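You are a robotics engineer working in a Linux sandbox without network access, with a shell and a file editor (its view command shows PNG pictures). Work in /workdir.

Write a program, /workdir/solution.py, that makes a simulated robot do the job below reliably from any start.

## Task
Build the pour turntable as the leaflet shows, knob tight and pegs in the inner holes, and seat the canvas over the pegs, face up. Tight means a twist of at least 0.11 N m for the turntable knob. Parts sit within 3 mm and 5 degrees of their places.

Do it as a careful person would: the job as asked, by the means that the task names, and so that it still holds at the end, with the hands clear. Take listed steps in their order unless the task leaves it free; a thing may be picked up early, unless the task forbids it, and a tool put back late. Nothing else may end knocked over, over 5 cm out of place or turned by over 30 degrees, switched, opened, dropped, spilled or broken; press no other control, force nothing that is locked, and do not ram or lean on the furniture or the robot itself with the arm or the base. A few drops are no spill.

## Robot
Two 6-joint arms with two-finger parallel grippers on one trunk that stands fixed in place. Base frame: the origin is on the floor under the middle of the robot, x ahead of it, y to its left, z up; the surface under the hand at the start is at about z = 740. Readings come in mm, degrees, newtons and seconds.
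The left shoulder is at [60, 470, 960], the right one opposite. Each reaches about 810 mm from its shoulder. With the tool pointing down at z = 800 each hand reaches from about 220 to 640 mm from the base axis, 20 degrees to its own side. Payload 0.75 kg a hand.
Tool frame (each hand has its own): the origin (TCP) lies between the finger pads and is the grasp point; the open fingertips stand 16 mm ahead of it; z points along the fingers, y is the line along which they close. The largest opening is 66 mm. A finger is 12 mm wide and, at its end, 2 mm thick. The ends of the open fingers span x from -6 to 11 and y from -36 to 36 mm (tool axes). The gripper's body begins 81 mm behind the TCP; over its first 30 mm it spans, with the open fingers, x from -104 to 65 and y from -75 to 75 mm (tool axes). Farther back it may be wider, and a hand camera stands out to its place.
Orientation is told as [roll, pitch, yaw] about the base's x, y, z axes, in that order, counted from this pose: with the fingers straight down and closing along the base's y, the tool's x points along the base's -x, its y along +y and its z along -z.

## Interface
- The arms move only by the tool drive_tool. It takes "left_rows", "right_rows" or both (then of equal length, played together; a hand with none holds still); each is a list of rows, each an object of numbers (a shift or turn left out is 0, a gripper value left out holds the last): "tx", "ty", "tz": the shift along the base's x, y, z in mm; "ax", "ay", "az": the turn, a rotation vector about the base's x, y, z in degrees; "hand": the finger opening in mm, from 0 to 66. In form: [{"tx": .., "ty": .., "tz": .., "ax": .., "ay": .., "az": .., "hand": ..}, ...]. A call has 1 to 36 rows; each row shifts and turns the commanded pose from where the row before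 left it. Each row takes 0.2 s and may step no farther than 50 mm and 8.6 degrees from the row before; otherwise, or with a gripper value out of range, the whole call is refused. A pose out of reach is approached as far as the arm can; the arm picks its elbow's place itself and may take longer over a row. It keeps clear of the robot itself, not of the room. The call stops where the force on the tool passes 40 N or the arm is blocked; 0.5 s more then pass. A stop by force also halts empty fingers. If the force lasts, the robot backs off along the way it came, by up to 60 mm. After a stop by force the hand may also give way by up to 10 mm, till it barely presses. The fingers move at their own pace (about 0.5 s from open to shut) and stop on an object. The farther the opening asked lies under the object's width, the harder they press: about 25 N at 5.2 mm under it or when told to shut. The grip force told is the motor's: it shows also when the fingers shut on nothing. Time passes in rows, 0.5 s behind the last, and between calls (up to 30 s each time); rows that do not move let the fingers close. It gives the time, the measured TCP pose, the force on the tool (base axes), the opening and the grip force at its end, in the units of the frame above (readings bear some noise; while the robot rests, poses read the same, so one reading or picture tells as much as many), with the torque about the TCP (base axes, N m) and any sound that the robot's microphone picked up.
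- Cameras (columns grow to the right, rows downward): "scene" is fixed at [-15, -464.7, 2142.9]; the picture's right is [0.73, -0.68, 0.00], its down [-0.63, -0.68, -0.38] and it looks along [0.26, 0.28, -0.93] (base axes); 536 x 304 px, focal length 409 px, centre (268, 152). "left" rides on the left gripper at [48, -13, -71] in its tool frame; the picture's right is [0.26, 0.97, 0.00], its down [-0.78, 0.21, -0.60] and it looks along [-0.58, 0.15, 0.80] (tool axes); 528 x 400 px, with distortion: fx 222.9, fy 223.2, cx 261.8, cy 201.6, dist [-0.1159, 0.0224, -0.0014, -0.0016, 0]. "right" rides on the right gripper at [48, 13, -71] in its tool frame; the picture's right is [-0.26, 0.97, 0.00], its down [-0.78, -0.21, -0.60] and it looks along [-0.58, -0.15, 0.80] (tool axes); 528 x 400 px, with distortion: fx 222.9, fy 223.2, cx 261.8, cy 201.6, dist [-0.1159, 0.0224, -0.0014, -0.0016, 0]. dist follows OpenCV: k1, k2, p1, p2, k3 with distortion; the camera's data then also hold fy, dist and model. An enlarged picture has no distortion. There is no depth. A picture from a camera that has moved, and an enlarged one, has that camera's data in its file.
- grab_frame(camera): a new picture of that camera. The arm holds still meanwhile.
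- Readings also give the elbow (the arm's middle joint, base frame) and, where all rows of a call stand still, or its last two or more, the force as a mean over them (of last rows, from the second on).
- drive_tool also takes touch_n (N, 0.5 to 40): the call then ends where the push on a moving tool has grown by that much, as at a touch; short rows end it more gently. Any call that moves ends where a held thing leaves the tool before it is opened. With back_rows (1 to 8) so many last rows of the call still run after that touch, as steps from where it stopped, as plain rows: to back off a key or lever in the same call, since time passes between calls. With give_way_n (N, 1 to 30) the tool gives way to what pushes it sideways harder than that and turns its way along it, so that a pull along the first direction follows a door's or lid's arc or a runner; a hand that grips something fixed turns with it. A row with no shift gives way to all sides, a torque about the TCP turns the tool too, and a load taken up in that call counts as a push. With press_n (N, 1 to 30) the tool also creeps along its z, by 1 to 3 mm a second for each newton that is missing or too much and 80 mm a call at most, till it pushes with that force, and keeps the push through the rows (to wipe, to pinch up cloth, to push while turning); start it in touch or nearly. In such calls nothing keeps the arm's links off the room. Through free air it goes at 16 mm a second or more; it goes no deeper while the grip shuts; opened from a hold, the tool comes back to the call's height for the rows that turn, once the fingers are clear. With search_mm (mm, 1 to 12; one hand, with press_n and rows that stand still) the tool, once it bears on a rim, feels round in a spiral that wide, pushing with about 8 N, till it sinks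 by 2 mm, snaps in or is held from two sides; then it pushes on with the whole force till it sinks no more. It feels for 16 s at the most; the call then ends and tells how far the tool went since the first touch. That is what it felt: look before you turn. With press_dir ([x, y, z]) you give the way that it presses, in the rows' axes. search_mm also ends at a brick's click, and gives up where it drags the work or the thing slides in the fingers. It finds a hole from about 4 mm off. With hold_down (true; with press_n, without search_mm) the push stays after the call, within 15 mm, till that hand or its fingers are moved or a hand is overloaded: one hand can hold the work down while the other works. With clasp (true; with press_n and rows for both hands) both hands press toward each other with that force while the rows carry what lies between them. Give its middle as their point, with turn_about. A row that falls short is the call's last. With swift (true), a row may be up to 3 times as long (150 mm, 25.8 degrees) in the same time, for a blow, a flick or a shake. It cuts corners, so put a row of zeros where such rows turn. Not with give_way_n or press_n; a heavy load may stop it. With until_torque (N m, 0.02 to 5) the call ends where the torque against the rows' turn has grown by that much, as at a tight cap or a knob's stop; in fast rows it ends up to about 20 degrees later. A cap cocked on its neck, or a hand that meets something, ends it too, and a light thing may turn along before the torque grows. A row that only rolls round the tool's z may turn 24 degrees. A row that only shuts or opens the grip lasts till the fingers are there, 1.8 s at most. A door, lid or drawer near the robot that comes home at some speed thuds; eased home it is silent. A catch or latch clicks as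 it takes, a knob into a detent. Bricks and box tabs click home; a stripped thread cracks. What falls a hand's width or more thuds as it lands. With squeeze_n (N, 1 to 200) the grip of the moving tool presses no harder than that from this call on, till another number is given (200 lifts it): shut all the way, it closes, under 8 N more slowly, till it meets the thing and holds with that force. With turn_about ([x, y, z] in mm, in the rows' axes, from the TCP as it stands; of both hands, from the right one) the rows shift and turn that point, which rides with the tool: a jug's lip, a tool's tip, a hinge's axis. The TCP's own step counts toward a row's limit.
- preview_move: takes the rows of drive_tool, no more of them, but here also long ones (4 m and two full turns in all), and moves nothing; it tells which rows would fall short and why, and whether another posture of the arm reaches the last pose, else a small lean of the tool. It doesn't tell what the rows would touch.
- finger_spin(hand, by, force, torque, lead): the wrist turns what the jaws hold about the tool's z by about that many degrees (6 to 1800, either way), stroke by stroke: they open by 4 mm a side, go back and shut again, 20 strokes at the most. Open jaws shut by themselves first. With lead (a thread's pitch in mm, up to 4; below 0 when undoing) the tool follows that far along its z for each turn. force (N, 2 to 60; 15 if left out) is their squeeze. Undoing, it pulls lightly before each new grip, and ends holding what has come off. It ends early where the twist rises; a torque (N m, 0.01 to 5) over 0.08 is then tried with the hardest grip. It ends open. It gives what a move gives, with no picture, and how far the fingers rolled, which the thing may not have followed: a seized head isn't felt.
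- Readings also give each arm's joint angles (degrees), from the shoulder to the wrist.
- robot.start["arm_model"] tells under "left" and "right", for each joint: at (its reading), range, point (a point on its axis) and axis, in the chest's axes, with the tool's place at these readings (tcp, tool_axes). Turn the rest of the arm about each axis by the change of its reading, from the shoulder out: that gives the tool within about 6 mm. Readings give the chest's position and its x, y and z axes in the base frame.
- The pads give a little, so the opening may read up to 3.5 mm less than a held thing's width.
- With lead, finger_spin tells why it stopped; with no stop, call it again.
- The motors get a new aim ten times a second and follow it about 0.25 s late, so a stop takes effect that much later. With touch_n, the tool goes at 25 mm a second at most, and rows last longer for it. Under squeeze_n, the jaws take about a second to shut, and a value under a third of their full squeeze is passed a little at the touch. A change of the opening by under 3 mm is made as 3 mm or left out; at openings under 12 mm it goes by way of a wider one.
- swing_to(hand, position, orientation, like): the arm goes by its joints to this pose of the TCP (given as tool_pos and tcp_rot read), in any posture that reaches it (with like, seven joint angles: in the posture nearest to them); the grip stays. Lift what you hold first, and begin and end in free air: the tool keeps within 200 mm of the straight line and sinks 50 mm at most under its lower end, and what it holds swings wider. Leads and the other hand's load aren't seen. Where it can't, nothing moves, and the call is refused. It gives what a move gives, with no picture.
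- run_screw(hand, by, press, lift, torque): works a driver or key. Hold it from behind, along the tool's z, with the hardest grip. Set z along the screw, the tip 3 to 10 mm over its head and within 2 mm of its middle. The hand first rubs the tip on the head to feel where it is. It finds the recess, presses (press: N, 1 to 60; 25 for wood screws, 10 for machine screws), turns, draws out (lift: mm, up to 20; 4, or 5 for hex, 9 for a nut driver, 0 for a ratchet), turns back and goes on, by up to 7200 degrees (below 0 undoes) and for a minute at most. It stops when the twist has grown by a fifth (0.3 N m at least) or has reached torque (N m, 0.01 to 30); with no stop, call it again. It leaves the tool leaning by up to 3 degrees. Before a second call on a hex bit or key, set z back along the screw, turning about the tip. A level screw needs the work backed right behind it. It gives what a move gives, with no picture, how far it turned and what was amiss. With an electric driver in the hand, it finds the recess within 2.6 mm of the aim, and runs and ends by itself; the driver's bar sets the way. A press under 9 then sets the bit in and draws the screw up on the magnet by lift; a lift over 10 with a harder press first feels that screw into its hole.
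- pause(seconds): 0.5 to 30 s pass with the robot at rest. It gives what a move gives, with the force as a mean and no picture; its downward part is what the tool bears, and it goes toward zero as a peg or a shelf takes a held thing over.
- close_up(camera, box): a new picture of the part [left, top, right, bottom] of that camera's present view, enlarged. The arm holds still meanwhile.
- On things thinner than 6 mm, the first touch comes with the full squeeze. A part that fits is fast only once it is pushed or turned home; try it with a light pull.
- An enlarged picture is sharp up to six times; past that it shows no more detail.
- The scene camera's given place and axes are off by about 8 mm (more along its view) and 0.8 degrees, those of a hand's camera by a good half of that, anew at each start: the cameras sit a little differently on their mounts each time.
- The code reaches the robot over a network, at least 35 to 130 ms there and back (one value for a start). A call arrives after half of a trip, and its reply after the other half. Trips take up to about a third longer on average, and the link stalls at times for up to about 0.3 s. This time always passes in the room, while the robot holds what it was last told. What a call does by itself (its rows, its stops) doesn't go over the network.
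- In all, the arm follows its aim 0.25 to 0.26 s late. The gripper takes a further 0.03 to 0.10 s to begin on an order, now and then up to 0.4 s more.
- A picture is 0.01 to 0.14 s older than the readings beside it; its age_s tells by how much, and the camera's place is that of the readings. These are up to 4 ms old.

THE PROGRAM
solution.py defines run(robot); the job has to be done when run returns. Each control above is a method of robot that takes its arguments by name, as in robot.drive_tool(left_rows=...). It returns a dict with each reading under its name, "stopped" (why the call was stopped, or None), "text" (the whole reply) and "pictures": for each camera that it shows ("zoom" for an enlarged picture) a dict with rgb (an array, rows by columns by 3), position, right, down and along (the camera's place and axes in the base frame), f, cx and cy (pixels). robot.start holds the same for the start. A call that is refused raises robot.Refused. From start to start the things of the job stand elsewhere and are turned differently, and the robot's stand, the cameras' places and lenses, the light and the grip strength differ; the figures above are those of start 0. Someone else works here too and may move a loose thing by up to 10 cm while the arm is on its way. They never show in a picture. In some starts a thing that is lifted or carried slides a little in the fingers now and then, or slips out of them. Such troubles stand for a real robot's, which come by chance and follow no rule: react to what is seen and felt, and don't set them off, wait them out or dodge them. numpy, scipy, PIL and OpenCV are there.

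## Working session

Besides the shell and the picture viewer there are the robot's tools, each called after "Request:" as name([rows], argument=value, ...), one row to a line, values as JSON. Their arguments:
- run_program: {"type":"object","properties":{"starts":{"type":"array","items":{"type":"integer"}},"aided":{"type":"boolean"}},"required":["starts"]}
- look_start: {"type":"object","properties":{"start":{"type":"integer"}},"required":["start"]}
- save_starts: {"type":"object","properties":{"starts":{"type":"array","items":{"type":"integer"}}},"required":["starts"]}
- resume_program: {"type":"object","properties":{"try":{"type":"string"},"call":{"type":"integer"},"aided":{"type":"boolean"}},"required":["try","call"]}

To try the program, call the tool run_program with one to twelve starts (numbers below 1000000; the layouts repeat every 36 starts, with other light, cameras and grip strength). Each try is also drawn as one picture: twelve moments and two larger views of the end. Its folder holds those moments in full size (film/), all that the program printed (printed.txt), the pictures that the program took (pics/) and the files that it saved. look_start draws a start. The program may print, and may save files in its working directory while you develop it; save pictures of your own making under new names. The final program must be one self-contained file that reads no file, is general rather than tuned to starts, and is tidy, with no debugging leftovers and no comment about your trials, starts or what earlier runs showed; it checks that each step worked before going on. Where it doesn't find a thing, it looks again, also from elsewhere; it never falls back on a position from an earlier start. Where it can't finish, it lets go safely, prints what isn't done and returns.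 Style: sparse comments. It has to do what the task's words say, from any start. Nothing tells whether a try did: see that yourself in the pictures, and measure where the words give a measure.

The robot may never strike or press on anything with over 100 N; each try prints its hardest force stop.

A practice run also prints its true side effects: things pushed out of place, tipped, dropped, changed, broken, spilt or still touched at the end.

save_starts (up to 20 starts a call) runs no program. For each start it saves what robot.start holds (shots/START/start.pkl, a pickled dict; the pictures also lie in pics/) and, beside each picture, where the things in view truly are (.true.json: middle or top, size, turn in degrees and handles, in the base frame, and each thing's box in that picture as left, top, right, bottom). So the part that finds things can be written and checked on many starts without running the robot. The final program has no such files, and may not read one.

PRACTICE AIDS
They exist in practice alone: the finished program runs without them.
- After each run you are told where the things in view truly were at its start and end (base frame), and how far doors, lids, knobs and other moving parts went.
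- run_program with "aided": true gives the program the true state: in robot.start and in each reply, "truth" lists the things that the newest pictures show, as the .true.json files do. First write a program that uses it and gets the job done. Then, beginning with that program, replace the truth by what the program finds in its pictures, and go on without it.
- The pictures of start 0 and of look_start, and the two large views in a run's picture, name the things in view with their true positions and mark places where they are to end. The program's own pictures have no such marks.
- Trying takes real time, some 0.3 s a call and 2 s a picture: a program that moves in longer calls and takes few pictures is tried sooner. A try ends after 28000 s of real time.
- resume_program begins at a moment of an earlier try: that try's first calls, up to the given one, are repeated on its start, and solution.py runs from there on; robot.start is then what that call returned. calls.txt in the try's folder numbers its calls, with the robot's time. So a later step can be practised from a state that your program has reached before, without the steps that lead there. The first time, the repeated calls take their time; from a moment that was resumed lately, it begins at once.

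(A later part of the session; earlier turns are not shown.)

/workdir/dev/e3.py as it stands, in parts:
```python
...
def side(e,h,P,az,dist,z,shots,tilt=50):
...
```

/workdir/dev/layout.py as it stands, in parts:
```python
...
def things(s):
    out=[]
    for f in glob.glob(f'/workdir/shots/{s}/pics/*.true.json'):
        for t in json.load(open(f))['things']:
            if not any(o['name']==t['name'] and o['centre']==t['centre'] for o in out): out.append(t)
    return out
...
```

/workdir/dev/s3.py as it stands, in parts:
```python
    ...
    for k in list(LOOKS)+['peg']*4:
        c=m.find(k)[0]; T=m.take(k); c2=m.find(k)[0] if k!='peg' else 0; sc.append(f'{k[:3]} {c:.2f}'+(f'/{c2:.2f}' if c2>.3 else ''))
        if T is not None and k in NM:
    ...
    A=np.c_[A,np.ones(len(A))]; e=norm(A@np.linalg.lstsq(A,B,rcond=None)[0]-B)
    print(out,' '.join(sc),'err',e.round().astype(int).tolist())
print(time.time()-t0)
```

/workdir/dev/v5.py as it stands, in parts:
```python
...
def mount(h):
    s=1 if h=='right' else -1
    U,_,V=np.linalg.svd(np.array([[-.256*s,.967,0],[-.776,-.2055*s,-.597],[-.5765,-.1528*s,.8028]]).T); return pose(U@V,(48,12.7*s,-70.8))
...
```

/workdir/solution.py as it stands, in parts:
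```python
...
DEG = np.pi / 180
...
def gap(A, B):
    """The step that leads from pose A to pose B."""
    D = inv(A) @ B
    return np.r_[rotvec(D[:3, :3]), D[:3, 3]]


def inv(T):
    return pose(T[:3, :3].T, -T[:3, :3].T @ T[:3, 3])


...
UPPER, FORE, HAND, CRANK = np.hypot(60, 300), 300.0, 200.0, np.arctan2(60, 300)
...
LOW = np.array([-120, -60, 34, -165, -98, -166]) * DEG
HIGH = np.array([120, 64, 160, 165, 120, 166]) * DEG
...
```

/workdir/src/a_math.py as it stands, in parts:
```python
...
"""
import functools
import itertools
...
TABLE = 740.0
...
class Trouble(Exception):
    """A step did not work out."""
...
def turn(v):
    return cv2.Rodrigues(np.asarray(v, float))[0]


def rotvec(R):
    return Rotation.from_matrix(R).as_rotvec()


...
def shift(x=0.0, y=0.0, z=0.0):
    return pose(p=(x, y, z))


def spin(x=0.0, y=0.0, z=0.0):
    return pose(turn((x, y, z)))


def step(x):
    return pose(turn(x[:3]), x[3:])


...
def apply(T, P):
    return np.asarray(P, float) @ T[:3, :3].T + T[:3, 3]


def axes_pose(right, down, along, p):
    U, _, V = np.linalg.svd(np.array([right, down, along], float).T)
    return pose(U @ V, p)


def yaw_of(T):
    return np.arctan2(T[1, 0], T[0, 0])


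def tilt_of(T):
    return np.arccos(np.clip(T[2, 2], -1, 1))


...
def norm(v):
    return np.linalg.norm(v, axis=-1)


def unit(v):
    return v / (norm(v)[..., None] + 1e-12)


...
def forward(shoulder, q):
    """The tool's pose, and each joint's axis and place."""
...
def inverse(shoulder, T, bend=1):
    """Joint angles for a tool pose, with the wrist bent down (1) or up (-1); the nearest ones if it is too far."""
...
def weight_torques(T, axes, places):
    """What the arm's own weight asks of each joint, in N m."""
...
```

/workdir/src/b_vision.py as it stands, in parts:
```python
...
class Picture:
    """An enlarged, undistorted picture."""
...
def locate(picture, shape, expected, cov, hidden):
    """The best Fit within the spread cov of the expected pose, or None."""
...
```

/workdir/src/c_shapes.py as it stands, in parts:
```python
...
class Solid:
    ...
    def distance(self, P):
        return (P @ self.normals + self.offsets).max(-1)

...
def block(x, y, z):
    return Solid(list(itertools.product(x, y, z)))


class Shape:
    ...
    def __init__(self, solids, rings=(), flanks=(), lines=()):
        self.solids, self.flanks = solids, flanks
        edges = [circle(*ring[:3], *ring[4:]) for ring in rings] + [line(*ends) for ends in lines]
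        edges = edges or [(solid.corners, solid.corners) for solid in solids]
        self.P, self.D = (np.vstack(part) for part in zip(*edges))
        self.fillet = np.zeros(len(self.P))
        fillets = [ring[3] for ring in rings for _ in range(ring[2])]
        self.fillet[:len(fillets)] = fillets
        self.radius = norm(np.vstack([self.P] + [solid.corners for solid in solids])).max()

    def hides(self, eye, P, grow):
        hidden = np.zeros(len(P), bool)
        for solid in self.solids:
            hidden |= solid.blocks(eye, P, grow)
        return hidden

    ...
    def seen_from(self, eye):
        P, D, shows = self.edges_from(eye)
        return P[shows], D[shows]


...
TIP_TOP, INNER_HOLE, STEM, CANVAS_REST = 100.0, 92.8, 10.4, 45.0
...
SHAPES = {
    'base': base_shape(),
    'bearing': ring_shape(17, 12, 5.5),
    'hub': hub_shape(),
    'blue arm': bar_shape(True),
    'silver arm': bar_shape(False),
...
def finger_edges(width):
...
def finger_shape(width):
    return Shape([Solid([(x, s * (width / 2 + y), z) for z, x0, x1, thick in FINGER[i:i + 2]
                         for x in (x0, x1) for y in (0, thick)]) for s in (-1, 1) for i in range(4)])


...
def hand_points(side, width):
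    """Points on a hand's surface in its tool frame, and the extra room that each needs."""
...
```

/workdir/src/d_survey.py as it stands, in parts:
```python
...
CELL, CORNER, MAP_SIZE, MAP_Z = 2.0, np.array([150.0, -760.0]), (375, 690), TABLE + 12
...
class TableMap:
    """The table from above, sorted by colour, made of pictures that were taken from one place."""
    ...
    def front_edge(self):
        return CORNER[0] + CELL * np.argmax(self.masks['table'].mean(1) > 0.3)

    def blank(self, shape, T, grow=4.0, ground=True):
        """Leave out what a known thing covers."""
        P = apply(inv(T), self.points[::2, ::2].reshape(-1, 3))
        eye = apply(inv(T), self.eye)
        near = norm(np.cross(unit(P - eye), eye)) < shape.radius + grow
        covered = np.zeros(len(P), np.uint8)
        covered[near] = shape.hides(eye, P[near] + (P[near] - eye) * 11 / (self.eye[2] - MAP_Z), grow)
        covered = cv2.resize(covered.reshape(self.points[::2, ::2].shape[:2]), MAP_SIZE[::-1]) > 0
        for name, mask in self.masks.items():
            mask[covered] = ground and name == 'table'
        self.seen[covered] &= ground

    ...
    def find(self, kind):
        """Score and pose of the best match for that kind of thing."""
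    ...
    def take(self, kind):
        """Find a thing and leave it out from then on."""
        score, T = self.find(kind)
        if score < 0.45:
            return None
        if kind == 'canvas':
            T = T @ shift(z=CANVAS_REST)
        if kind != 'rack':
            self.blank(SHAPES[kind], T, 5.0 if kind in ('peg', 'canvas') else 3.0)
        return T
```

```bash
cd /workdir; python3 - <<'E'
s=open('src/d_survey.py').read()
s=s.replace('''        covered = cv2.resize(covered.reshape(self.points[::2, ::2].shape[:2]), MAP_SIZE[::-1]) > 0
''','''        self.wipe(cv2.resize(covered.reshape(self.points[::2, ::2].shape[:2]), MAP_SIZE[::-1]) > 0, ground)

    def blank_clutter(self):
        """Leave out everything big that is still there."""
        other = (self.seen & (self.masks['table'] == 0) & (self.masks['wood'] == 0)).astype(np.uint8)
        big = cv2.morphologyEx(other, cv2.MORPH_OPEN, cv2.getStructuringElement(cv2.MORPH_ELLIPSE, (37, 37)))
        self.wipe(cv2.dilate(big, np.ones((21, 21))) > 0, False)

    def wipe(self, covered, ground):
''')
s=s.replace("if score < 0.45:","if score < (0.3 if kind == 'peg' else 0.45):")
s=s.replace("""        if kind != 'rack':
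""","""        if kind != 'rack':
""")
open('src/d_survey.py','w').write(s)
s=open('dev/s3.py').read()
s=s.replace("        c=m.find(k)[0];","        if k=='collar': m.blank_clutter()\n        c=m.find(k)[0];").replace("print(out,' '.join(sc),'err',e.round().astype(int).tolist())","print(s,' '.join(sc[6:]),e.max().round())")
open('dev/s3.py','w').write(s)
E
python3 dev/s3.py
cat > src/e_world.py <<'E'


# ---------------------------------------------------------------- what is known of the room

def spread(tilt, yaw, across, height):
    """Standard deviations about and along the room's axes, from degrees and mm."""
    return np.array([tilt * DEG, tilt * DEG, yaw * DEG, across, across, height])


def turned_cov(R, sigma):
    """Covariance, in the axes R, of standard deviations that are given in the outer axes."""
    A = np.kron(np.eye(2), R.T)
    return A @ np.diag(np.square(sigma)) @ A.T


class Mark:
    """A thing's pose on the table for as long as it stays put, with every view of it."""

    def __init__(self, T, sigma):
        self.pose, self.first, self.cov = T, T, turned_cov(T[:3, :3], sigma)
        self.prior = np.linalg.inv(self.cov)
        self.views = []


class Thing:
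    def __init__(self, kind):
        self.kind, self.shape = kind, SHAPES[kind]
        self.mark = self.holder = self.local = None
        self.checked = False

    @property
    def known(self):
        return self.mark is not None or self.holder is not None

    @property
    def pose(self):
        return self.mark.pose if self.holder is None else self.holder.pose @ self.local

    @property
    def middle(self):
        return apply(self.pose, (0, 0, {'peg': 22, 'base': 35, 'hub': 15}.get(self.kind, 8)))

    def rest(self, T, sigma=spread(0.2, 60, 60, 0.4)):
        self.mark, self.holder = Mark(T, sigma), None

    def fix(self, holder, local):
        self.mark, self.holder, self.local = None, holder, local


class SceneCamera:
    name, sigma = 'scene', np.array([0.8 * DEG] * 3 + [8, 8, 14])

    def __init__(self, data):
        self.told = axes_pose(data['right'], data['down'], data['along'], data['position'])
        self.errors = np.zeros(6)

    def camera(self, q=None):
        return self.told @ step(self.errors)

    def twists(self, q):
        return frame_twists(self.camera())


def frame_twists(T):
    """The turn, and the shift at the room's origin, for each of a frame's six ways to move."""
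    R = T[:3, :3].T
    return np.block([[R, np.cross(T[:3, 3], R)], [0 * R, R]])


class World:
    """The things' poses, and the errors of the arms and cameras, fitted to all views together."""

    def __init__(self, eyes):
        self.eyes, self.things, self.marks, self.finger_views = eyes, [], [], []
        ends = np.cumsum([len(eye.sigma) for eye in eyes])
        self.columns = {eye: np.arange(end - len(eye.sigma), end) for eye, end in zip(eyes, ends)}
        self.sigma = np.concatenate([eye.sigma for eye in eyes])
        self.cov = np.diag(self.sigma ** 2)

    @staticmethod
    def slopes(eye, q, T):
        """How a pose T, as the eye sees it, changes with the eye's errors."""
        twists, R = eye.twists(q), T[:3, :3]
        return -np.c_[twists[:, :3] @ R, (np.cross(twists[:, :3], T[:3, 3]) + twists[:, 3:]) @ R].T

    def doubt(self, eye, q, T):
        J, k = self.slopes(eye, q, T), self.columns[eye]
        return J @ self.cov[np.ix_(k, k)] @ J.T

    def add_view(self, mark, eye, q, seen, info):
        if mark not in self.marks:
            self.marks.append(mark)
        mark.views.append((eye, q, seen, info))

    def adjust(self, rounds=3):
        n = len(self.sigma)
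        for _ in range(rounds):
            H, g = np.zeros((n + 6 * len(self.marks),) * 2), np.zeros(n + 6 * len(self.marks))

            def add(k, J, miss, info):
                info = info / (1 + miss @ info @ miss / 25)
                H[np.ix_(k, k)] += J.T @ info @ J
                g[k] += J.T @ info @ miss

            H[:n, :n] = np.diag(self.sigma ** -2)
            g[:n] = np.concatenate([eye.errors for eye in self.eyes]) / self.sigma ** 2
            for arm, seen, info in self.finger_views:
                T = arm.pose
                add(self.columns[arm][-6:], self.slopes(arm, arm.q, T)[:, -6:], gap(seen, inv(arm.camera()) @ T), info)
            for i, mark in enumerate(self.marks):
                k = n + 6 * i + np.arange(6)
                H[np.ix_(k, k)] += mark.prior
                g[k] += mark.prior @ gap(mark.first, mark.pose)
                for eye, q, seen, info in mark.views:
                    add(np.r_[self.columns[eye], k], np.c_[self.slopes(eye, q, mark.pose), np.eye(6)],
                        gap(seen, inv(eye.camera(q)) @ mark.pose), info)
            cov = np.linalg.inv(H)
            x = -cov @ g
            for eye in self.eyes:
                eye.errors = eye.errors + x[self.columns[eye]]
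            for i, mark in enumerate(self.marks):
                k = slice(n + 6 * i, n + 6 * i + 6)
                mark.pose, mark.cov = mark.pose @ step(x[k]), cov[k, k]
        self.cov = cov[:n, :n]

    def standing(self, skip=()):
        return [thing for thing in self.things if thing.known and thing not in skip and not isinstance(thing.holder, Arm)]

    def bodies(self, skip=()):
        """What stands in the room, ready for clearance()."""
        return [(inv(thing.pose), thing.pose[:3, 3], thing.shape) for thing in self.standing(skip)]


def clearance(bodies, points, room, far=40.0):
    """The least distance between the points and any of the bodies."""
    least = far
    low, high = points.min(0), points.max(0)
    for into, origin, shape in bodies:
        if norm(origin - np.clip(origin, low, high)) < shape.radius + least + 5:
            P = apply(into, points)
            near = norm(P) < shape.radius + least + 5
            if near.any():
                least = min(least, *((solid.distance(P[near]) - room[near]).min() for solid in shape.solids))
    return least
E
cat > src/f_arm.py <<'E'


# ---------------------------------------------------------------- an arm

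DOWN = np.diag([-1.0, 1.0, -1.0])
OPEN = 66


class Arm:
    """Poses given to and told by an arm are true ones; q are its joint angles as they read."""

    # Joint offsets, sag per N m, and the camera's turn and shift on its mount.
    sigma = np.r_[np.full(6, 1.5 * DEG), np.array([0.001, 0.12, 0.4, 0.7, 0.7, 0.3]) * DEG, [0.5 * DEG] * 3, 4, 4, 7]

    def __init__(self, robot, name):
        self.robot, self.name, self.side = robot, name, 1 if name == 'left' else -1
        s = self.side
        self.shoulder = np.array([60.0, 470 * s, 960])
        self.mount = axes_pose((0.256 * s, 0.967, 0), (-0.776, 0.2055 * s, -0.597), (-0.5765, 0.1528 * s, 0.8028),
                               (48, -12.7 * s, -70.8))
        self.lens = robot.start['pictures'][name]
        self.errors, self.bias = np.zeros(18), np.zeros(6)
        self.held, self.rising, self.bend = None, False, 1
        self.lag = {False: -0.05 * DEG, True: -0.33 * DEG}
        self.note(robot.start)
        self.aim, self.want = forward(self.shoulder, self.q)[0], self.q
        self.park = inverse(self.shoulder, pose(turn((0, 0, -s * 88 * DEG)) @ DOWN, (68, s * 230, 1020)))

    def note(self, reply):
        get = lambda key: reply[f'{self.name}_{key}']
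        told = pose(Rotation.from_euler('xyz', get('tcp_rot'), degrees=True).as_matrix() @ DOWN, get('tool_pos'))
        self.bend = 1 if get('joint angles')[5] > 0 else -1
        self.q = inverse(self.shoulder, told, self.bend)
        self.width, self.force, self.stopped = get('width'), np.array(get('ft_force')), reply['stopped']
        if 'commanded pose is now the measured' in reply['text']:
            self.aim, self.want, self.bias = told, self.q, np.zeros(6)
        return reply

    def error_at(self, q):
        return self.errors[:6] + self.errors[6:12] * weight_torques(*forward(self.shoulder, q))

    def tool(self, q):
        return forward(self.shoulder, q + self.error_at(q))[0]

    @property
    def pose(self):
        return self.tool(self.q)

    def camera(self, q=None):
        return self.tool(self.q if q is None else q) @ self.mount @ step(self.errors[12:])

    def twists(self, q):
        T, axes, places = forward(self.shoulder, q + self.error_at(q))
        joints = np.c_[axes, np.cross(places, axes)]
        return np.vstack([joints, joints * weight_torques(T, axes, places)[:, None], frame_twists(self.camera(q))])

    def joints(self, T, bend=None):
        q = inverse(self.shoulder, T, bend or self.bend)
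        return q - self.error_at(q)

    def strain(self, q):
        """How awkward a posture is; infinite if the arm cannot take it."""
        if (q < LOW).any() or (q > HIGH).any() or abs(q[4]) < 12 * DEG:
            return np.inf
        a = q / DEG
        return (max(52 - a[2], 0) / 14) ** 2 + (max(30 - abs(a[4]), 0) / 12) ** 2 + (a[3] / 130) ** 2 + (a[5] / 170) ** 4

    def within_reach(self, T):
        """The pose, drawn toward the shoulder if the elbow would be too straight."""
        w = T[:3, 3] - HAND * T[:3, 2] - self.shoulder
        reach = np.sqrt(max(586.0 ** 2 - w[2] ** 2, 1))
        return shift(*(-unit(w[:2]) * max(norm(w[:2]) - reach, 0))) @ T

    def cloud(self, width=None, held=None):
        """Points of the hand and of what it holds (a shape and its pose in the hand), and the room they need."""
        points, room = hand_points(self.side, round(self.width if width is None else width))
        if held is None:
            return points, room
        extra = apply(held[1], np.vstack([solid.corners for solid in held[0].solids] + [held[0].P[::3]]))
        return np.vstack([points, extra]), np.r_[room, np.zeros(len(extra))]

    @property
    def load(self):
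        return self.held and (self.held.shape, self.held.local)

    def play(self, path, hand=None, level=False, **options):
        """Run through joint angles, one set a row; the shoulder's command leads by its friction. False if stopped."""
        rows, low, aim = [], self.want[1], self.aim
        for q in path:
            if not level and (q[1] - low) * (1 if self.rising else -1) > 0.2 * DEG:
                self.rising = not self.rising
            low = min(low, q[1]) if self.rising else max(low, q[1])
            command = q + self.bias
            command[1] += self.lag[self.rising] * weight_torques(*forward(self.shoulder, q))[1]
            T = forward(self.shoulder, command)[0]
            move = np.r_[T[:3, 3] - aim[:3, 3], rotvec(T[:3, :3] @ aim[:3, :3].T) / DEG]
            n = int(max(norm(move[:3]) / 49, norm(move[3:]) / 8.5)) + 1
            for k in range(1, n + 1):
                row = dict(zip(('tx', 'ty', 'tz', 'ax', 'ay', 'az'), (move / n).tolist()))
                at = pose(turn(move[3:] * DEG * k / n) @ aim[:3, :3], aim[:3, 3] + move[:3] * k / n)
                rows.append((row if hand is None else dict(row, hand=float(hand)), at, q))
            aim = T
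        for i in range(0, len(rows), 36):
            _, self.aim, self.want = rows[i:i + 36][-1]
            self.note(self.robot.drive_tool(**{self.name + '_rows': [row[0] for row in rows[i:i + 36]]}, **options))
            if self.stopped:
                return False
        return True

    def glide(self, stops, speed=36.0, **options):
        """Move through postures on straight lines in joint space."""
        path, q = [], self.want
        for goal in stops:
            poses = [forward(self.shoulder, q + (goal - q) * t)[0] for t in (0, 0.5, 1)]
            length = sum(max(norm(g[3:]) / speed, norm(g[:3]) / (speed * 0.22 * DEG)) for g in map(gap, poses, poses[1:]))
            t = np.linspace(0, 1, int(1.4 * length) + 3)[1:]
            path += [q + (goal - q) * s for s in t * t * (3 - 2 * t)]
            q = goal
        self.bias = np.zeros(6)
        return self.play(path + path[-1:], **options)

    def straight(self, T, pace=8.0, **options):
        """Move the tool on a straight line, that many mm a row."""
        A = self.tool(self.want)
        g = gap(A, T)
        n = int(max(norm(g[3:]) / pace, norm(g[:3]) / (pace * 0.4 * DEG))) + 1
        return self.play([self.joints(A @ step(g * k / n)) for k in range(1, n + 1)], **options)

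    def miss(self, T, point):
        """The turn and the shift that would bring a point of the tool to where it is at pose T."""
        now = self.pose
        return np.r_[rotvec(T[:3, :3] @ now[:3, :3].T), apply(T, point) - apply(now, point)]

    def approach(self, T, point=(0, 0, 0), within=0.5, **options):
        """Close in on a pose in ever shorter steps, each of which makes up for the lag of the one before."""
        back = self.tool(self.want)[:3, 3] - T[:3, 3]
        for left in [d for d in (15, 9, 5, 2) if d < norm(back) - 2] + [0]:
            if not self.straight(shift(*(unit(back) * left)) @ T, 6.0, **options):
                return False
            if left:
                self.bias = np.clip(self.bias + 0.7 * (self.want - self.q), -2.5 * DEG, 2.5 * DEG)
        return self.trim(T, point, within)

    def trim(self, T, point=(0, 0, 0), within=0.5):
        """Take out what is left, mostly with the waist and wrist, which have the least friction."""
        for _ in range(6):
            e = self.miss(T, point)
            if norm(e[3:5]) < within and abs(e[5]) < 2 * within + 0.3:
                break
            now, axes, places = forward(self.shoulder, self.q + self.error_at(self.q))
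            scale = np.array([0.7 * DEG] * 3 + [0.2, 0.2, 0.7])
            free = np.array([1, 0.5 if e[5] < 0 and not self.rising else 0.01, 0.3, 0.5, 1, 1]) * DEG
            J = np.c_[axes, np.cross(axes, apply(now, point) - places)].T * free / scale[:, None]
            self.bias = self.bias + free * np.linalg.solve(J.T @ J + np.eye(6), J.T @ (e / scale))
            if not self.play([self.want], level=True):
                return False
        return True

    def fingers(self, width, **options):
        self.note(self.robot.drive_tool(**{self.name + '_rows': [{'hand': float(width)}]}, **options))
        return self.width

    def swing(self, q):
        """Let the robot itself go to a posture, which may have the wrist bent the other way."""
        T = forward(self.shoulder, q)[0]
        like = np.insert(q * (-self.side, 1, 1, -self.side, 1, -self.side) / DEG, 2, 0)
        self.aim, self.want, self.bias = T, q, np.zeros(6)
        self.note(self.robot.swing_to(hand=self.name, position=T[:3, 3].tolist(), like=like.tolist(),
                                      orientation=Rotation.from_matrix(T[:3, :3] @ DOWN).as_euler('xyz', True).tolist()))

    def snap(self, points, margin):
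        """An enlarged picture of the points, or None if they are out of view, and the joint angles at that time."""
        lens, C = self.lens, apply(inv(self.camera()), points)
        x = C[:, :2] / np.maximum(C[:, 2:], 1)
        size = np.array(lens['rgb'].shape[1::-1], float)
        r2 = np.minimum((x * x).sum(1, keepdims=True), 3)
        uv = x * (1 + lens['dist'][0] * r2 + lens['dist'][1] * r2 ** 2) * lens['f'] + (lens['cx'], lens['cy'])
        uv = uv[((uv > 0) & (uv < size)).all(1)]
        if len(uv) < 3:
            return None, self.q
        margin = margin * lens['f'] / np.median(C[:, 2]) + 4
        box = size * np.clip(((np.ptp(uv, axis=0) + 2 * margin) / size).max(), 0.17, 1)
        corner = np.clip((uv.min(0) + uv.max(0) - box) / 2, 0, size - box)
        picture = Picture(self.robot.close_up(camera=self.name, box=np.r_[corner, corner + box].tolist())['pictures']['zoom'])
        return picture, inverse(self.shoulder, picture.told @ inv(self.mount), self.bend)
E
```

```text
0 col 0.86 kno 0.88 bea 0.95 peg 0.85 peg 0.77 peg 0.76 peg 0.74 peg 0.20 4.0
1 col 0.85 kno 0.88/0.44 bea 0.97 peg 0.90 peg 0.81 peg 0.77 peg 0.76 peg 0.10 3.0
2 col 0.89 kno 0.86 bea 0.98 peg 0.89 peg 0.89 peg 0.86 peg 0.75 peg 0.20 3.0
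3 col 0.88 kno 0.92 bea 0.98 peg 0.89 peg 0.82 peg 0.78 peg 0.77 peg 0.10 3.0
4 col 0.89 kno 0.94/0.53 bea 0.99 peg 0.90 peg 0.86 peg 0.82 peg 0.76 peg 0.02 189.0
5 col 0.84 kno 0.86/0.51 bea 0.96 peg 0.85 peg 0.82 peg 0.75 peg 0.74 peg 0.05 4.0
6 col 0.90 kno 0.88 bea 0.90 peg 0.90 peg 0.90 peg 0.88 peg 0.86 peg 0.05 2.0
7 col 0.85 kno 0.88/0.34 bea 0.96 peg 0.91 peg 0.86 peg 0.85 peg 0.83 peg 0.19 2.0
8 col 0.80 kno 0.88 bea 0.94 peg 0.88 peg 0.84 peg 0.83 peg 0.81 peg 0.05 3.0
9 col 0.89 kno 0.86 bea 0.96 peg 0.89 peg 0.89 peg 0.89 peg 0.86 peg 0.07 4.0
10 col 0.89 kno 0.87/0.44 bea 0.97/0.32 peg 0.89 peg 0.88 peg 0.85 peg 0.84 peg 0.24 3.0
11 col 0.90 kno 0.94/0.51 bea 0.98 peg 0.88 peg 0.87 peg 0.84 peg 0.77 peg 0.25 2.0
8.643075227737427
```

```bash
cd /workdir; python3 - <<'E'
s=open('src/e_world.py').read()
s=s[:s.index('def clearance(')]+'''def clearances(bodies, points, room, far):
    """The distance from the points to each body that is nearer than far."""
    found = [far]
    low, high = points.min(0), points.max(0)
    for into, origin, shape in bodies:
        if norm(origin - np.clip(origin, low, high)) < shape.radius + far + 5:
            P = apply(into, points)
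            near = ((P > shape.low - far - 5) & (P < shape.high + far + 5)).all(1)
            if near.any():
                found.append(min((solid.distance(P[near]) - room[near]).min() for solid in shape.solids))
    return np.array(found)
'''
s=s.replace("ready for clearance()","ready for clearances()")
open('src/e_world.py','w').write(s)
s=open('src/c_shapes.py').read()
s=s.replace("""        self.radius = norm(np.vstack([self.P] + [solid.corners for solid in solids])).max()
""","""        self.cloud = np.vstack([self.P[::3]] + [solid.corners for solid in solids])
        self.radius, self.low, self.high = norm(self.cloud).max(), self.cloud.min(0), self.cloud.max(0)
""")
open('src/c_shapes.py','w').write(s)
s=open('src/f_arm.py').read()
s=s.replace("""        extra = apply(held[1], np.vstack([solid.corners for solid in held[0].solids] + [held[0].P[::3]]))
""","""        extra = apply(held[1], held[0].cloud)
""")
open('src/f_arm.py','w').write(s)
E
cat > src/g_worker.py <<'E'


# ---------------------------------------------------------------- looking and moving about

Sight = collections.namedtuple('Sight', 'pose share q seen info')
LOOSE = ('hub', 'blue arm', 'silver arm', 'collar', 'knob', 'bearing', 'peg')


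def facing(yaw, lean=0.0, cant=0.0):
    """A tool's axes: yaw about the upright, lean about the line of closing, cant about the third axis."""
    return turn((0, 0, yaw)) @ turn((0, lean, 0)) @ turn((cant, 0, 0)) @ DOWN


def is_lying(thing):
    return tilt_of(thing.pose) > 60 * DEG


def lying_peg(xy, yaw):
    """A peg on its side, its body's middle at xy and its pin toward yaw."""
    return shift(*xy, TABLE + 11.5) @ spin(z=yaw) @ spin(y=np.pi / 2) @ shift(z=-22.4)


class Worker:
    def __init__(self, robot):
        self.robot = robot
        self.arms = self.left, self.right = Arm(robot, 'left'), Arm(robot, 'right')
        self.scene = SceneCamera(robot.start['pictures']['scene'])
        self.world = World([self.left, self.right, self.scene])
        self.part = {kind: Thing(kind) for kind in SHAPES if kind != 'peg'}
        self.pegs = [Thing('peg') for _ in range(4)]
        self.world.things = list(self.part.values()) + self.pegs
        self.part['platform'].rest(shift(z=TABLE))
        self.margin = {arm: 55.0 for arm in self.arms}
        self.table_front, self.duds = 280.0, []

    def room(self, arm, T, bodies, far, width=None, load=None):
        """The least distance from the hand and its load to the table and the bodies."""
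        points, room = arm.cloud(width, load)
        P = apply(T, points)
        return min(clearances(bodies, P, room, far).min(), (P[:, 2] - room).min() - TABLE)

    def go(self, arm, T=None, q=None, width=None, bend=1):
        """Move through free air, over whatever is in the way."""
        other = self.arms[arm is self.left]
        if q is None:
            q = arm.joints(T, bend)
        if q is not arm.park and not other.stays:
            self.go_park(other)
        start, margin, bodies = arm.want, self.margin[arm], self.world.bodies()
        wide = max(arm.width, width or 0)
        room = lambda q: self.room(arm, arm.tool(q), bodies, margin, wide, arm.load)
        ends = [(arm.tool(end)[:3, 3], room(end) - 4) for end in (start, q)]

        def raised(q, z):
            T = arm.tool(q)
            return q if T[2, 3] > z - 10 else arm.joints(arm.within_reach(shift(z=z - T[2, 3]) @ T), np.sign(q[4]))

        best = (np.inf, None)
        for z in (0, 830, 870, 910, 960, 1030, 1100):
            stops = [start, raised(start, z), raised(q, z), q]
            if z and not all(np.abs(stop[4]) > 8 * DEG and np.abs(stop[[3, 5]]).max() < 171 * DEG for stop in stops):
                continue
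            lack = 0.0
            for a, b in zip(stops, stops[1:]):
                for t in np.linspace(0, 1, int(np.abs(b - a) @ (500, 500, 300, 200, 200, 130) / 30) + 2)[1:]:
                    between = a + (b - a) * t
                    p = arm.tool(between)[:3, 3]
                    lack = max(lack, min(margin, *(c + 0.15 * norm(p - e) for e, c in ends)) - room(between))
                    if lack > best[0]:
                        break
            best = min(best, (lack, [b for a, b in zip(stops, stops[1:]) if b is not a]), key=lambda way: way[0])
            if lack <= 0:
                break
        if best[0] > margin - 6:
            raise Trouble(f'the {arm.name} hand has no clear way')
        if not arm.glide(best[1], hand=width):
            self.check_grip(arm)
            raise Trouble(f'the {arm.name} hand was stopped: {arm.stopped}')

    def go_park(self, arm):
        if norm(arm.want - arm.park) > 0.01:
            self.unbend(arm, 1)
            self.go(arm, q=arm.park)

    def unbend(self, arm, bend):
        """Change the way the wrist is bent, high over the arm's own side."""
        if arm.bend != bend:
            high = np.array([-arm.side * 25, -25, 100, 0, 40, 0]) * DEG
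            self.go(arm, q=high * (1, 1, 1, 1, arm.bend, 1))
            arm.swing(high * (1, 1, 1, 1, bend, 1))

    def check_grip(self, arm):
        if arm.held and (arm.width < arm.grip - 4 or 'left the' in str(arm.stopped)):
            thing, arm.held = arm.held, None
            thing.fix(None, None)
            raise Trouble(f'the {thing.kind} slipped out of the fingers')

    def hider(self, arm, q, thing):
        """A test of which points, in the camera's frame, lie behind the fingers or other things."""
        C, tool = arm.camera(q), arm.tool(q)
        others = [(tool, finger_shape(round(arm.width)), 1.5)]
        for other in self.world.things:
            if other.known and other is not thing and other.kind != 'platform':
                T = tool @ other.local if other.holder is arm else other.pose
                way, to = unit(thing.pose[:3, 3] - C[:3, 3]), T[:3, 3] - C[:3, 3]
                if norm(np.cross(way, to)) < other.shape.radius + thing.shape.radius + 30:
                    others.append((T, other.shape, 0.7))
        others = [(inv(T) @ C, shape, grow) for T, shape, grow in others]
        return lambda P: np.any([shape.hides(M[:3, 3], apply(M, P), grow) for M, shape, grow in others], axis=0)

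    def see(self, arm, thing, sigma, guesses=None, focus=None, enough=0.5):
        """Take a picture and fit the thing in it, near its supposed pose or one of the guesses."""
        guesses = guesses or [(thing.pose, sigma)]
        T, held = guesses[0][0], thing.holder is arm

        def cov_at(T, sigma):
            cov = turned_cov(T[:3, :3], sigma)
            if held:
                return turned_cov(thing.local[:3, :3], sigma)
            if thing.mark and thing.mark.views:
                cov += turned_cov(T[:3, :3], np.sqrt(np.diag(thing.mark.cov)[3:].max()) * np.array([0, 0, 0, 1, 1, 0]))
            return cov + self.world.doubt(arm, arm.q, T)

        points = np.vstack([apply(T, thing.shape.P if focus is None else focus) for T, _ in guesses])
        picture, q = arm.snap(points, 2.5 * np.sqrt(np.diag(cov_at(*guesses[0]))[3:].max()) + 3)
        if picture is None:
            return None
        C, hidden, best = arm.camera(q), self.hider(arm, q, thing), None
        for T, sigma in guesses:
            expected = inv(arm.camera() if held else C) @ T
            fit = locate(picture, thing.shape, expected, cov_at(T, sigma), hidden)
            if fit and (best is None or fit.share > best.share):
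                best = fit
            if best and best.share > 0.75:
                break
        if best is None or best.share < enough:
            return None
        ray = np.r_[0, 0, 0, inv(best.pose)[:3, 3]] * (0.002 + 0.2 / thing.shape.radius)
        noise = np.diag(spread(0.2, 0.2, 0.3, 0.3) ** 2) + np.outer(ray, ray)
        info = np.linalg.solve(np.eye(6) + best.info @ noise, best.info)
        return Sight((arm.camera() if held else C) @ best.pose, best.share, q, best.pose, info)

    def learn(self, arm, thing, sight, anew=False):
        """Add a view of a thing on the table to all others."""
        if anew or thing.mark is None or norm(thing.pose[:2, 3] - sight.pose[:2, 3]) > 8 + 2 * self.margin[arm] - 40:
            thing.rest(self.resting(thing, sight.pose), spread(0.2, 60, 60, 0.4 if sight.pose[2, 3] < TABLE + 2.5 else 1))
        self.world.add_view(thing.mark, arm, sight.q, sight.seen, sight.info)
        self.world.adjust()
        thing.checked = True

    @staticmethod
    def resting(thing, T):
        """The pose made level and set down on what bears it."""
        if tilt_of(T) > 60 * DEG:
            return lying_peg(apply(T, (0, 0, 22.4))[:2], np.arctan2(T[1, 2], T[0, 2]))
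        heights = {'peg': (0, 5), 'canvas': (CANVAS_REST,)}.get(thing.kind, (0,))
        return shift(*T[:2, 3], TABLE + min(heights, key=lambda z: abs(T[2, 3] - TABLE - z))) @ spin(z=yaw_of(T))

    def see_fingers(self, arm):
        """Fit the fingers' edges, which tells where the camera sits on the hand."""
        shape = finger_edges(arm.width)
        picture, q = arm.snap(apply(arm.pose, shape.P), 12)
        picture.smooth = np.minimum(picture.smooth, 9.0)
        T = arm.pose
        J = World.slopes(arm, arm.q, T)[:, -6:]
        fit = locate(picture, shape, inv(arm.camera()) @ T, J @ np.diag(arm.sigma[-6:] ** 2) @ J.T,
                     lambda P: np.zeros(len(P), bool))
        if fit is None or fit.share < 0.55:
            return False
        noise = np.diag(spread(1, 1, 0.2, 0.4) ** 2)
        self.world.finger_views.append((arm, fit.pose, np.linalg.solve(np.eye(6) + fit.info @ noise, fit.info)))
        self.world.adjust()
        return True

    def viewpoints(self, arm, thing, distance, target=None, focus=None):
        """Postures, with their costs, from which the camera sees the thing well."""
        target = thing.middle if target is None else target
        bodies, found = self.world.bodies(), []
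        for yaw, lean, off in itertools.product(range(0, 360, 30), (-30, -15, 0, 18), (28, 44, 60)):
            R, sight = facing(yaw * DEG, lean * DEG), np.array([-np.sin(off * DEG), 0.1 * arm.side, np.cos(off * DEG)])
            slant = np.arccos(-(R @ unit(sight))[2]) / DEG
            T = pose(R, target - R @ (distance * unit(sight) + arm.mount[:3, 3]))
            q = arm.joints(T, 1)
            cost = arm.strain(q) + ((slant - 32) / 16) ** 2
            if cost < 6 and self.room(arm, T, bodies, self.margin[arm] + 1, load=arm.load) >= self.margin[arm]:
                into = inv(arm.camera(q)) @ thing.pose
                P = thing.shape.seen_from(inv(into)[:3, 3])[0][::4] if focus is None else focus
                P = apply(into, P)
                shows = ~self.hider(arm, q, thing)(P) & (np.abs(P[:, :2]) < P[:, 2:] * (1.1, 0.85)).all(1)
                found.append((cost + 8 * (1 - shows.mean()), q))
        return found

    def go_view(self, arm, thing, distance, near=None, unlike=(), **aim):
        """Go to a viewpoint near a posture and away from those that are given. False if there is none."""
        near = arm.want if near is None else near
        if not arm.held and arm.width < OPEN - 3:
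            arm.fingers(OPEN)
        for distance in (distance, distance * 1.3, distance * 1.7):
            views = [(cost + 0.8 * norm(q - near) + sum(6 * np.exp(-2 * norm(q - old)) for old in unlike), q)
                     for cost, q in self.viewpoints(arm, thing, distance, **aim)]
            if views:
                self.go(arm, q=min(views, key=lambda view: view[0])[1])
                return True
        return False

    def calibrate(self, arm, visits):
        """Look at things from several sides, and at the fingers, until the arm's errors are known."""
        good, tried = 0, []
        for thing, distance in visits + visits[:3]:
            if len(tried) >= len(visits) and good >= len(visits) - 1:
                break
            views = self.viewpoints(arm, thing, distance)
            if not views:
                continue
            apart = lambda q: min([norm((q - old) * (1, 1, 1, 2, 2, 1)) for old in tried] + [2.0])
            q = min(views, key=lambda view: view[0] - 2.5 * apart(view[1]))[1]
            self.go(arm, q=q, width=OPEN)
            tried.append(q)
            sight = self.see(arm, thing, spread(0.3, 3 if thing.kind == 'canvas' else 0.1, 2, 0.5))
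            if sight:
                self.learn(arm, thing, sight)
                good += 1
            if sum(view[0] is arm for view in self.world.finger_views) < 3:
                arm.fingers((24, 44, 34)[len(tried) % 3])
                self.see_fingers(arm)
        if good < 3 or not any(view[0] is arm for view in self.world.finger_views):
            raise Trouble(f'the {arm.name} hand camera could not be calibrated')
        self.margin[arm] = 20.0

    def scene_pictures(self):
        data = self.robot.start['pictures']['scene']
        full = np.array(data['rgb'].shape[1::-1], float)
        C = apply(inv(self.scene.camera()), [(x, y, TABLE) for x in range(170, 801, 20) for y in range(-700, 581, 20)])
        uv = C[:, :2] / C[:, 2:] * data['f'] + (data['cx'], data['cy'])
        uv = uv[((uv > 0) & (uv < full)).all(1)]
        size = full * min(data['f'] / C[:, 2].mean() / 0.62, 1)
        low, high = uv.min(0), uv.max(0)
        for corner in itertools.product(*map(np.linspace, low, high - size, np.ceil((high - low) / size / 0.97).astype(int))):
            corner = np.clip(corner, 0, full - size)
            if ((uv > corner) & (uv < corner + size)).all(1).any():
                yield Picture(self.robot.close_up(camera='scene', box=np.r_[corner, corner + size].tolist())['pictures']['zoom'])

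    def read_map(self, eye, q, pictures):
        """Place the loose things, and any that are missing, where the pictures show them."""
        camera = eye.camera(q)
        table = TableMap(pictures, camera)
        if eye is self.scene:
            self.table_front = table.front_edge()

        def enter(thing, T):
            known = thing.mark is not None and norm(thing.middle[:2] - T[:2, 3]) < 9
            if not known or not thing.checked:
                thing.rest(T)
                thing.checked = False
                ray = unit(inv(T @ shift(z=LOOKS.get(thing.kind, (0,))[-1] / 2))[:3, :3] @ (T[:3, 3] - camera[:3, 3]))
                info = np.zeros((6, 6))
                info[3:, 3:] = (np.eye(3) - np.outer(ray, ray)) / (2.0 if thing.kind in LOOSE + ('base',) else 5.0) ** 2
                self.world.add_view(thing.mark, eye, q, inv(camera) @ T, info)

        leaflet = self.part['leaflet']
        if not leaflet.known and (T := table.leaflet()) is not None:
            enter(leaflet, T)
        if leaflet.known:
            table.blank(leaflet.shape, leaflet.pose, 8, False)
        for thing in self.world.things:
            if thing.holder is not None and thing.kind != 'battens':
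                table.blank(thing.shape, thing.pose, 4)
        for kind in LOOKS:
            if kind == 'collar':
                table.blank_clutter()
            if kind != 'peg':
                thing = self.part[kind]
                if thing.holder is None and (T := table.take(kind)) is not None:
                    enter(thing, T)
        pegs = [peg for peg in self.pegs if peg.holder is None]
        spots = [T for T in (table.take('peg') for _ in range(len(pegs) + len(self.duds))) if T is not None]
        spots = [T for T in spots if all(norm(T[:2, 3] - dud) > 12 for dud in self.duds)][:len(pegs)]
        distance = lambda peg, T: norm(peg.middle[:2] - T[:2, 3]) if peg.known else 25 if eye is not self.scene else 500
        while spots:
            peg, k = min(itertools.product(pegs, range(len(spots))), key=lambda pair: distance(pair[0], spots[pair[1]]))
            enter(peg, spots.pop(k))
            pegs.remove(peg)
        self.world.adjust()

    def survey(self):
        for arm in self.arms:
            self.go_park(arm)
        self.read_map(self.scene, None, list(self.scene_pictures()))

    def search(self, missing):
        """Look for things with the scene camera, then with the hands from several places."""
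        self.survey()
        for arm, x, y in ((self.right, 330, -130), (self.left, 300, 170), (self.right, 330, -470), (self.left, 280, 450),
                          (self.right, 520, -300), (self.left, 480, 230)):
            if all(thing.known for thing in missing):
                return
            if not arm.held:
                self.go(arm, pose(facing(np.arctan2(y - arm.shoulder[1], x - 60), 30 * DEG), (x, y, 1090)), width=OPEN)
                picture, q = arm.snap(np.array([(u, v, TABLE) for u in range(150, 800, 50) for v in range(-700, 600, 50)]), 0)
                self.read_map(arm, q, [picture])
        for thing in missing:
            if not thing.known:
                raise Trouble(f'the {thing.kind} is nowhere to be seen')

    def guesses(self, thing, wide):
        """Poses that a thing on the table may have, with their spreads."""
        T = thing.pose
        if thing.kind != 'peg' or (thing.checked and wide < 5):
            loose_yaw = is_lying(thing) or thing.kind in ('hub', 'canvas') or 'arm' in thing.kind
            turns = (0, 30, 60) if thing.kind == 'hub' and not thing.checked else (0,)
            yaw = 12 if len(turns) > 1 else 3 if loose_yaw else 0.1
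            return [(T @ spin(z=a * DEG), spread(0.5, yaw, wide, 0.6)) for a in turns]
        xy = thing.middle[:2]
        return ([(shift(*xy, TABLE + 2.5), spread(1, 0.1, wide, 2.5))]
                + [(lying_peg(xy, a * DEG), spread(1, 12, wide + 2, 0.6)) for a in range(0, 360, 30)])

    def inspect(self, thing):
        """Make sure where a thing on the table is, and its near neighbours; look for it if it is not there."""
        tried = []
        for attempt in range(6):
            if not thing.known:
                self.search([thing])
            distance = {'base': 210, 'canvas': 260, 'hub': 190}.get(thing.kind, 200 if 'arm' in thing.kind else 160)
            arms = sorted(self.arms, key=lambda arm: norm(thing.middle - arm.shoulder) + 60 * arm.side)
            arm = next((arm for arm in arms if not arm.held and self.go_view(arm, thing, distance, unlike=tried)), None)
            if arm:
                tried.append(arm.want)
                sight = self.see(arm, thing, None, self.guesses(thing, 6))
                if sight:
                    self.learn(arm, thing, sight, anew=thing.checked or thing.kind in ('peg', 'hub'))
                    for other in self.world.standing([thing]):
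                        if (other.kind in LOOSE and other.mark and not other.checked
                                and other.shape.solids and norm(apply(other.pose, other.shape.cloud) - thing.middle).min() < 75):
                            if sight := self.see(arm, other, None, self.guesses(other, 4)):
                                self.learn(arm, other, sight, anew=other.kind in ('peg', 'hub'))
                    return
            if thing.checked or attempt % 2:
                if thing.kind == 'peg' and not thing.checked and attempt > 1:
                    self.duds.append(thing.middle[:2])
                thing.fix(None, None)
                thing.checked = False
        raise Trouble(f'the {thing.kind} could not be made out')
E
sed -i 's/^import functools/import collections\nimport functools/' src/a_math.py
sed -i 's/        self.held, self.rising, self.bend = None, False, 1/        self.held, self.grip, self.rising, self.stays = None, 0.0, False, False/' src/f_arm.py
```

```text
(no output)
```

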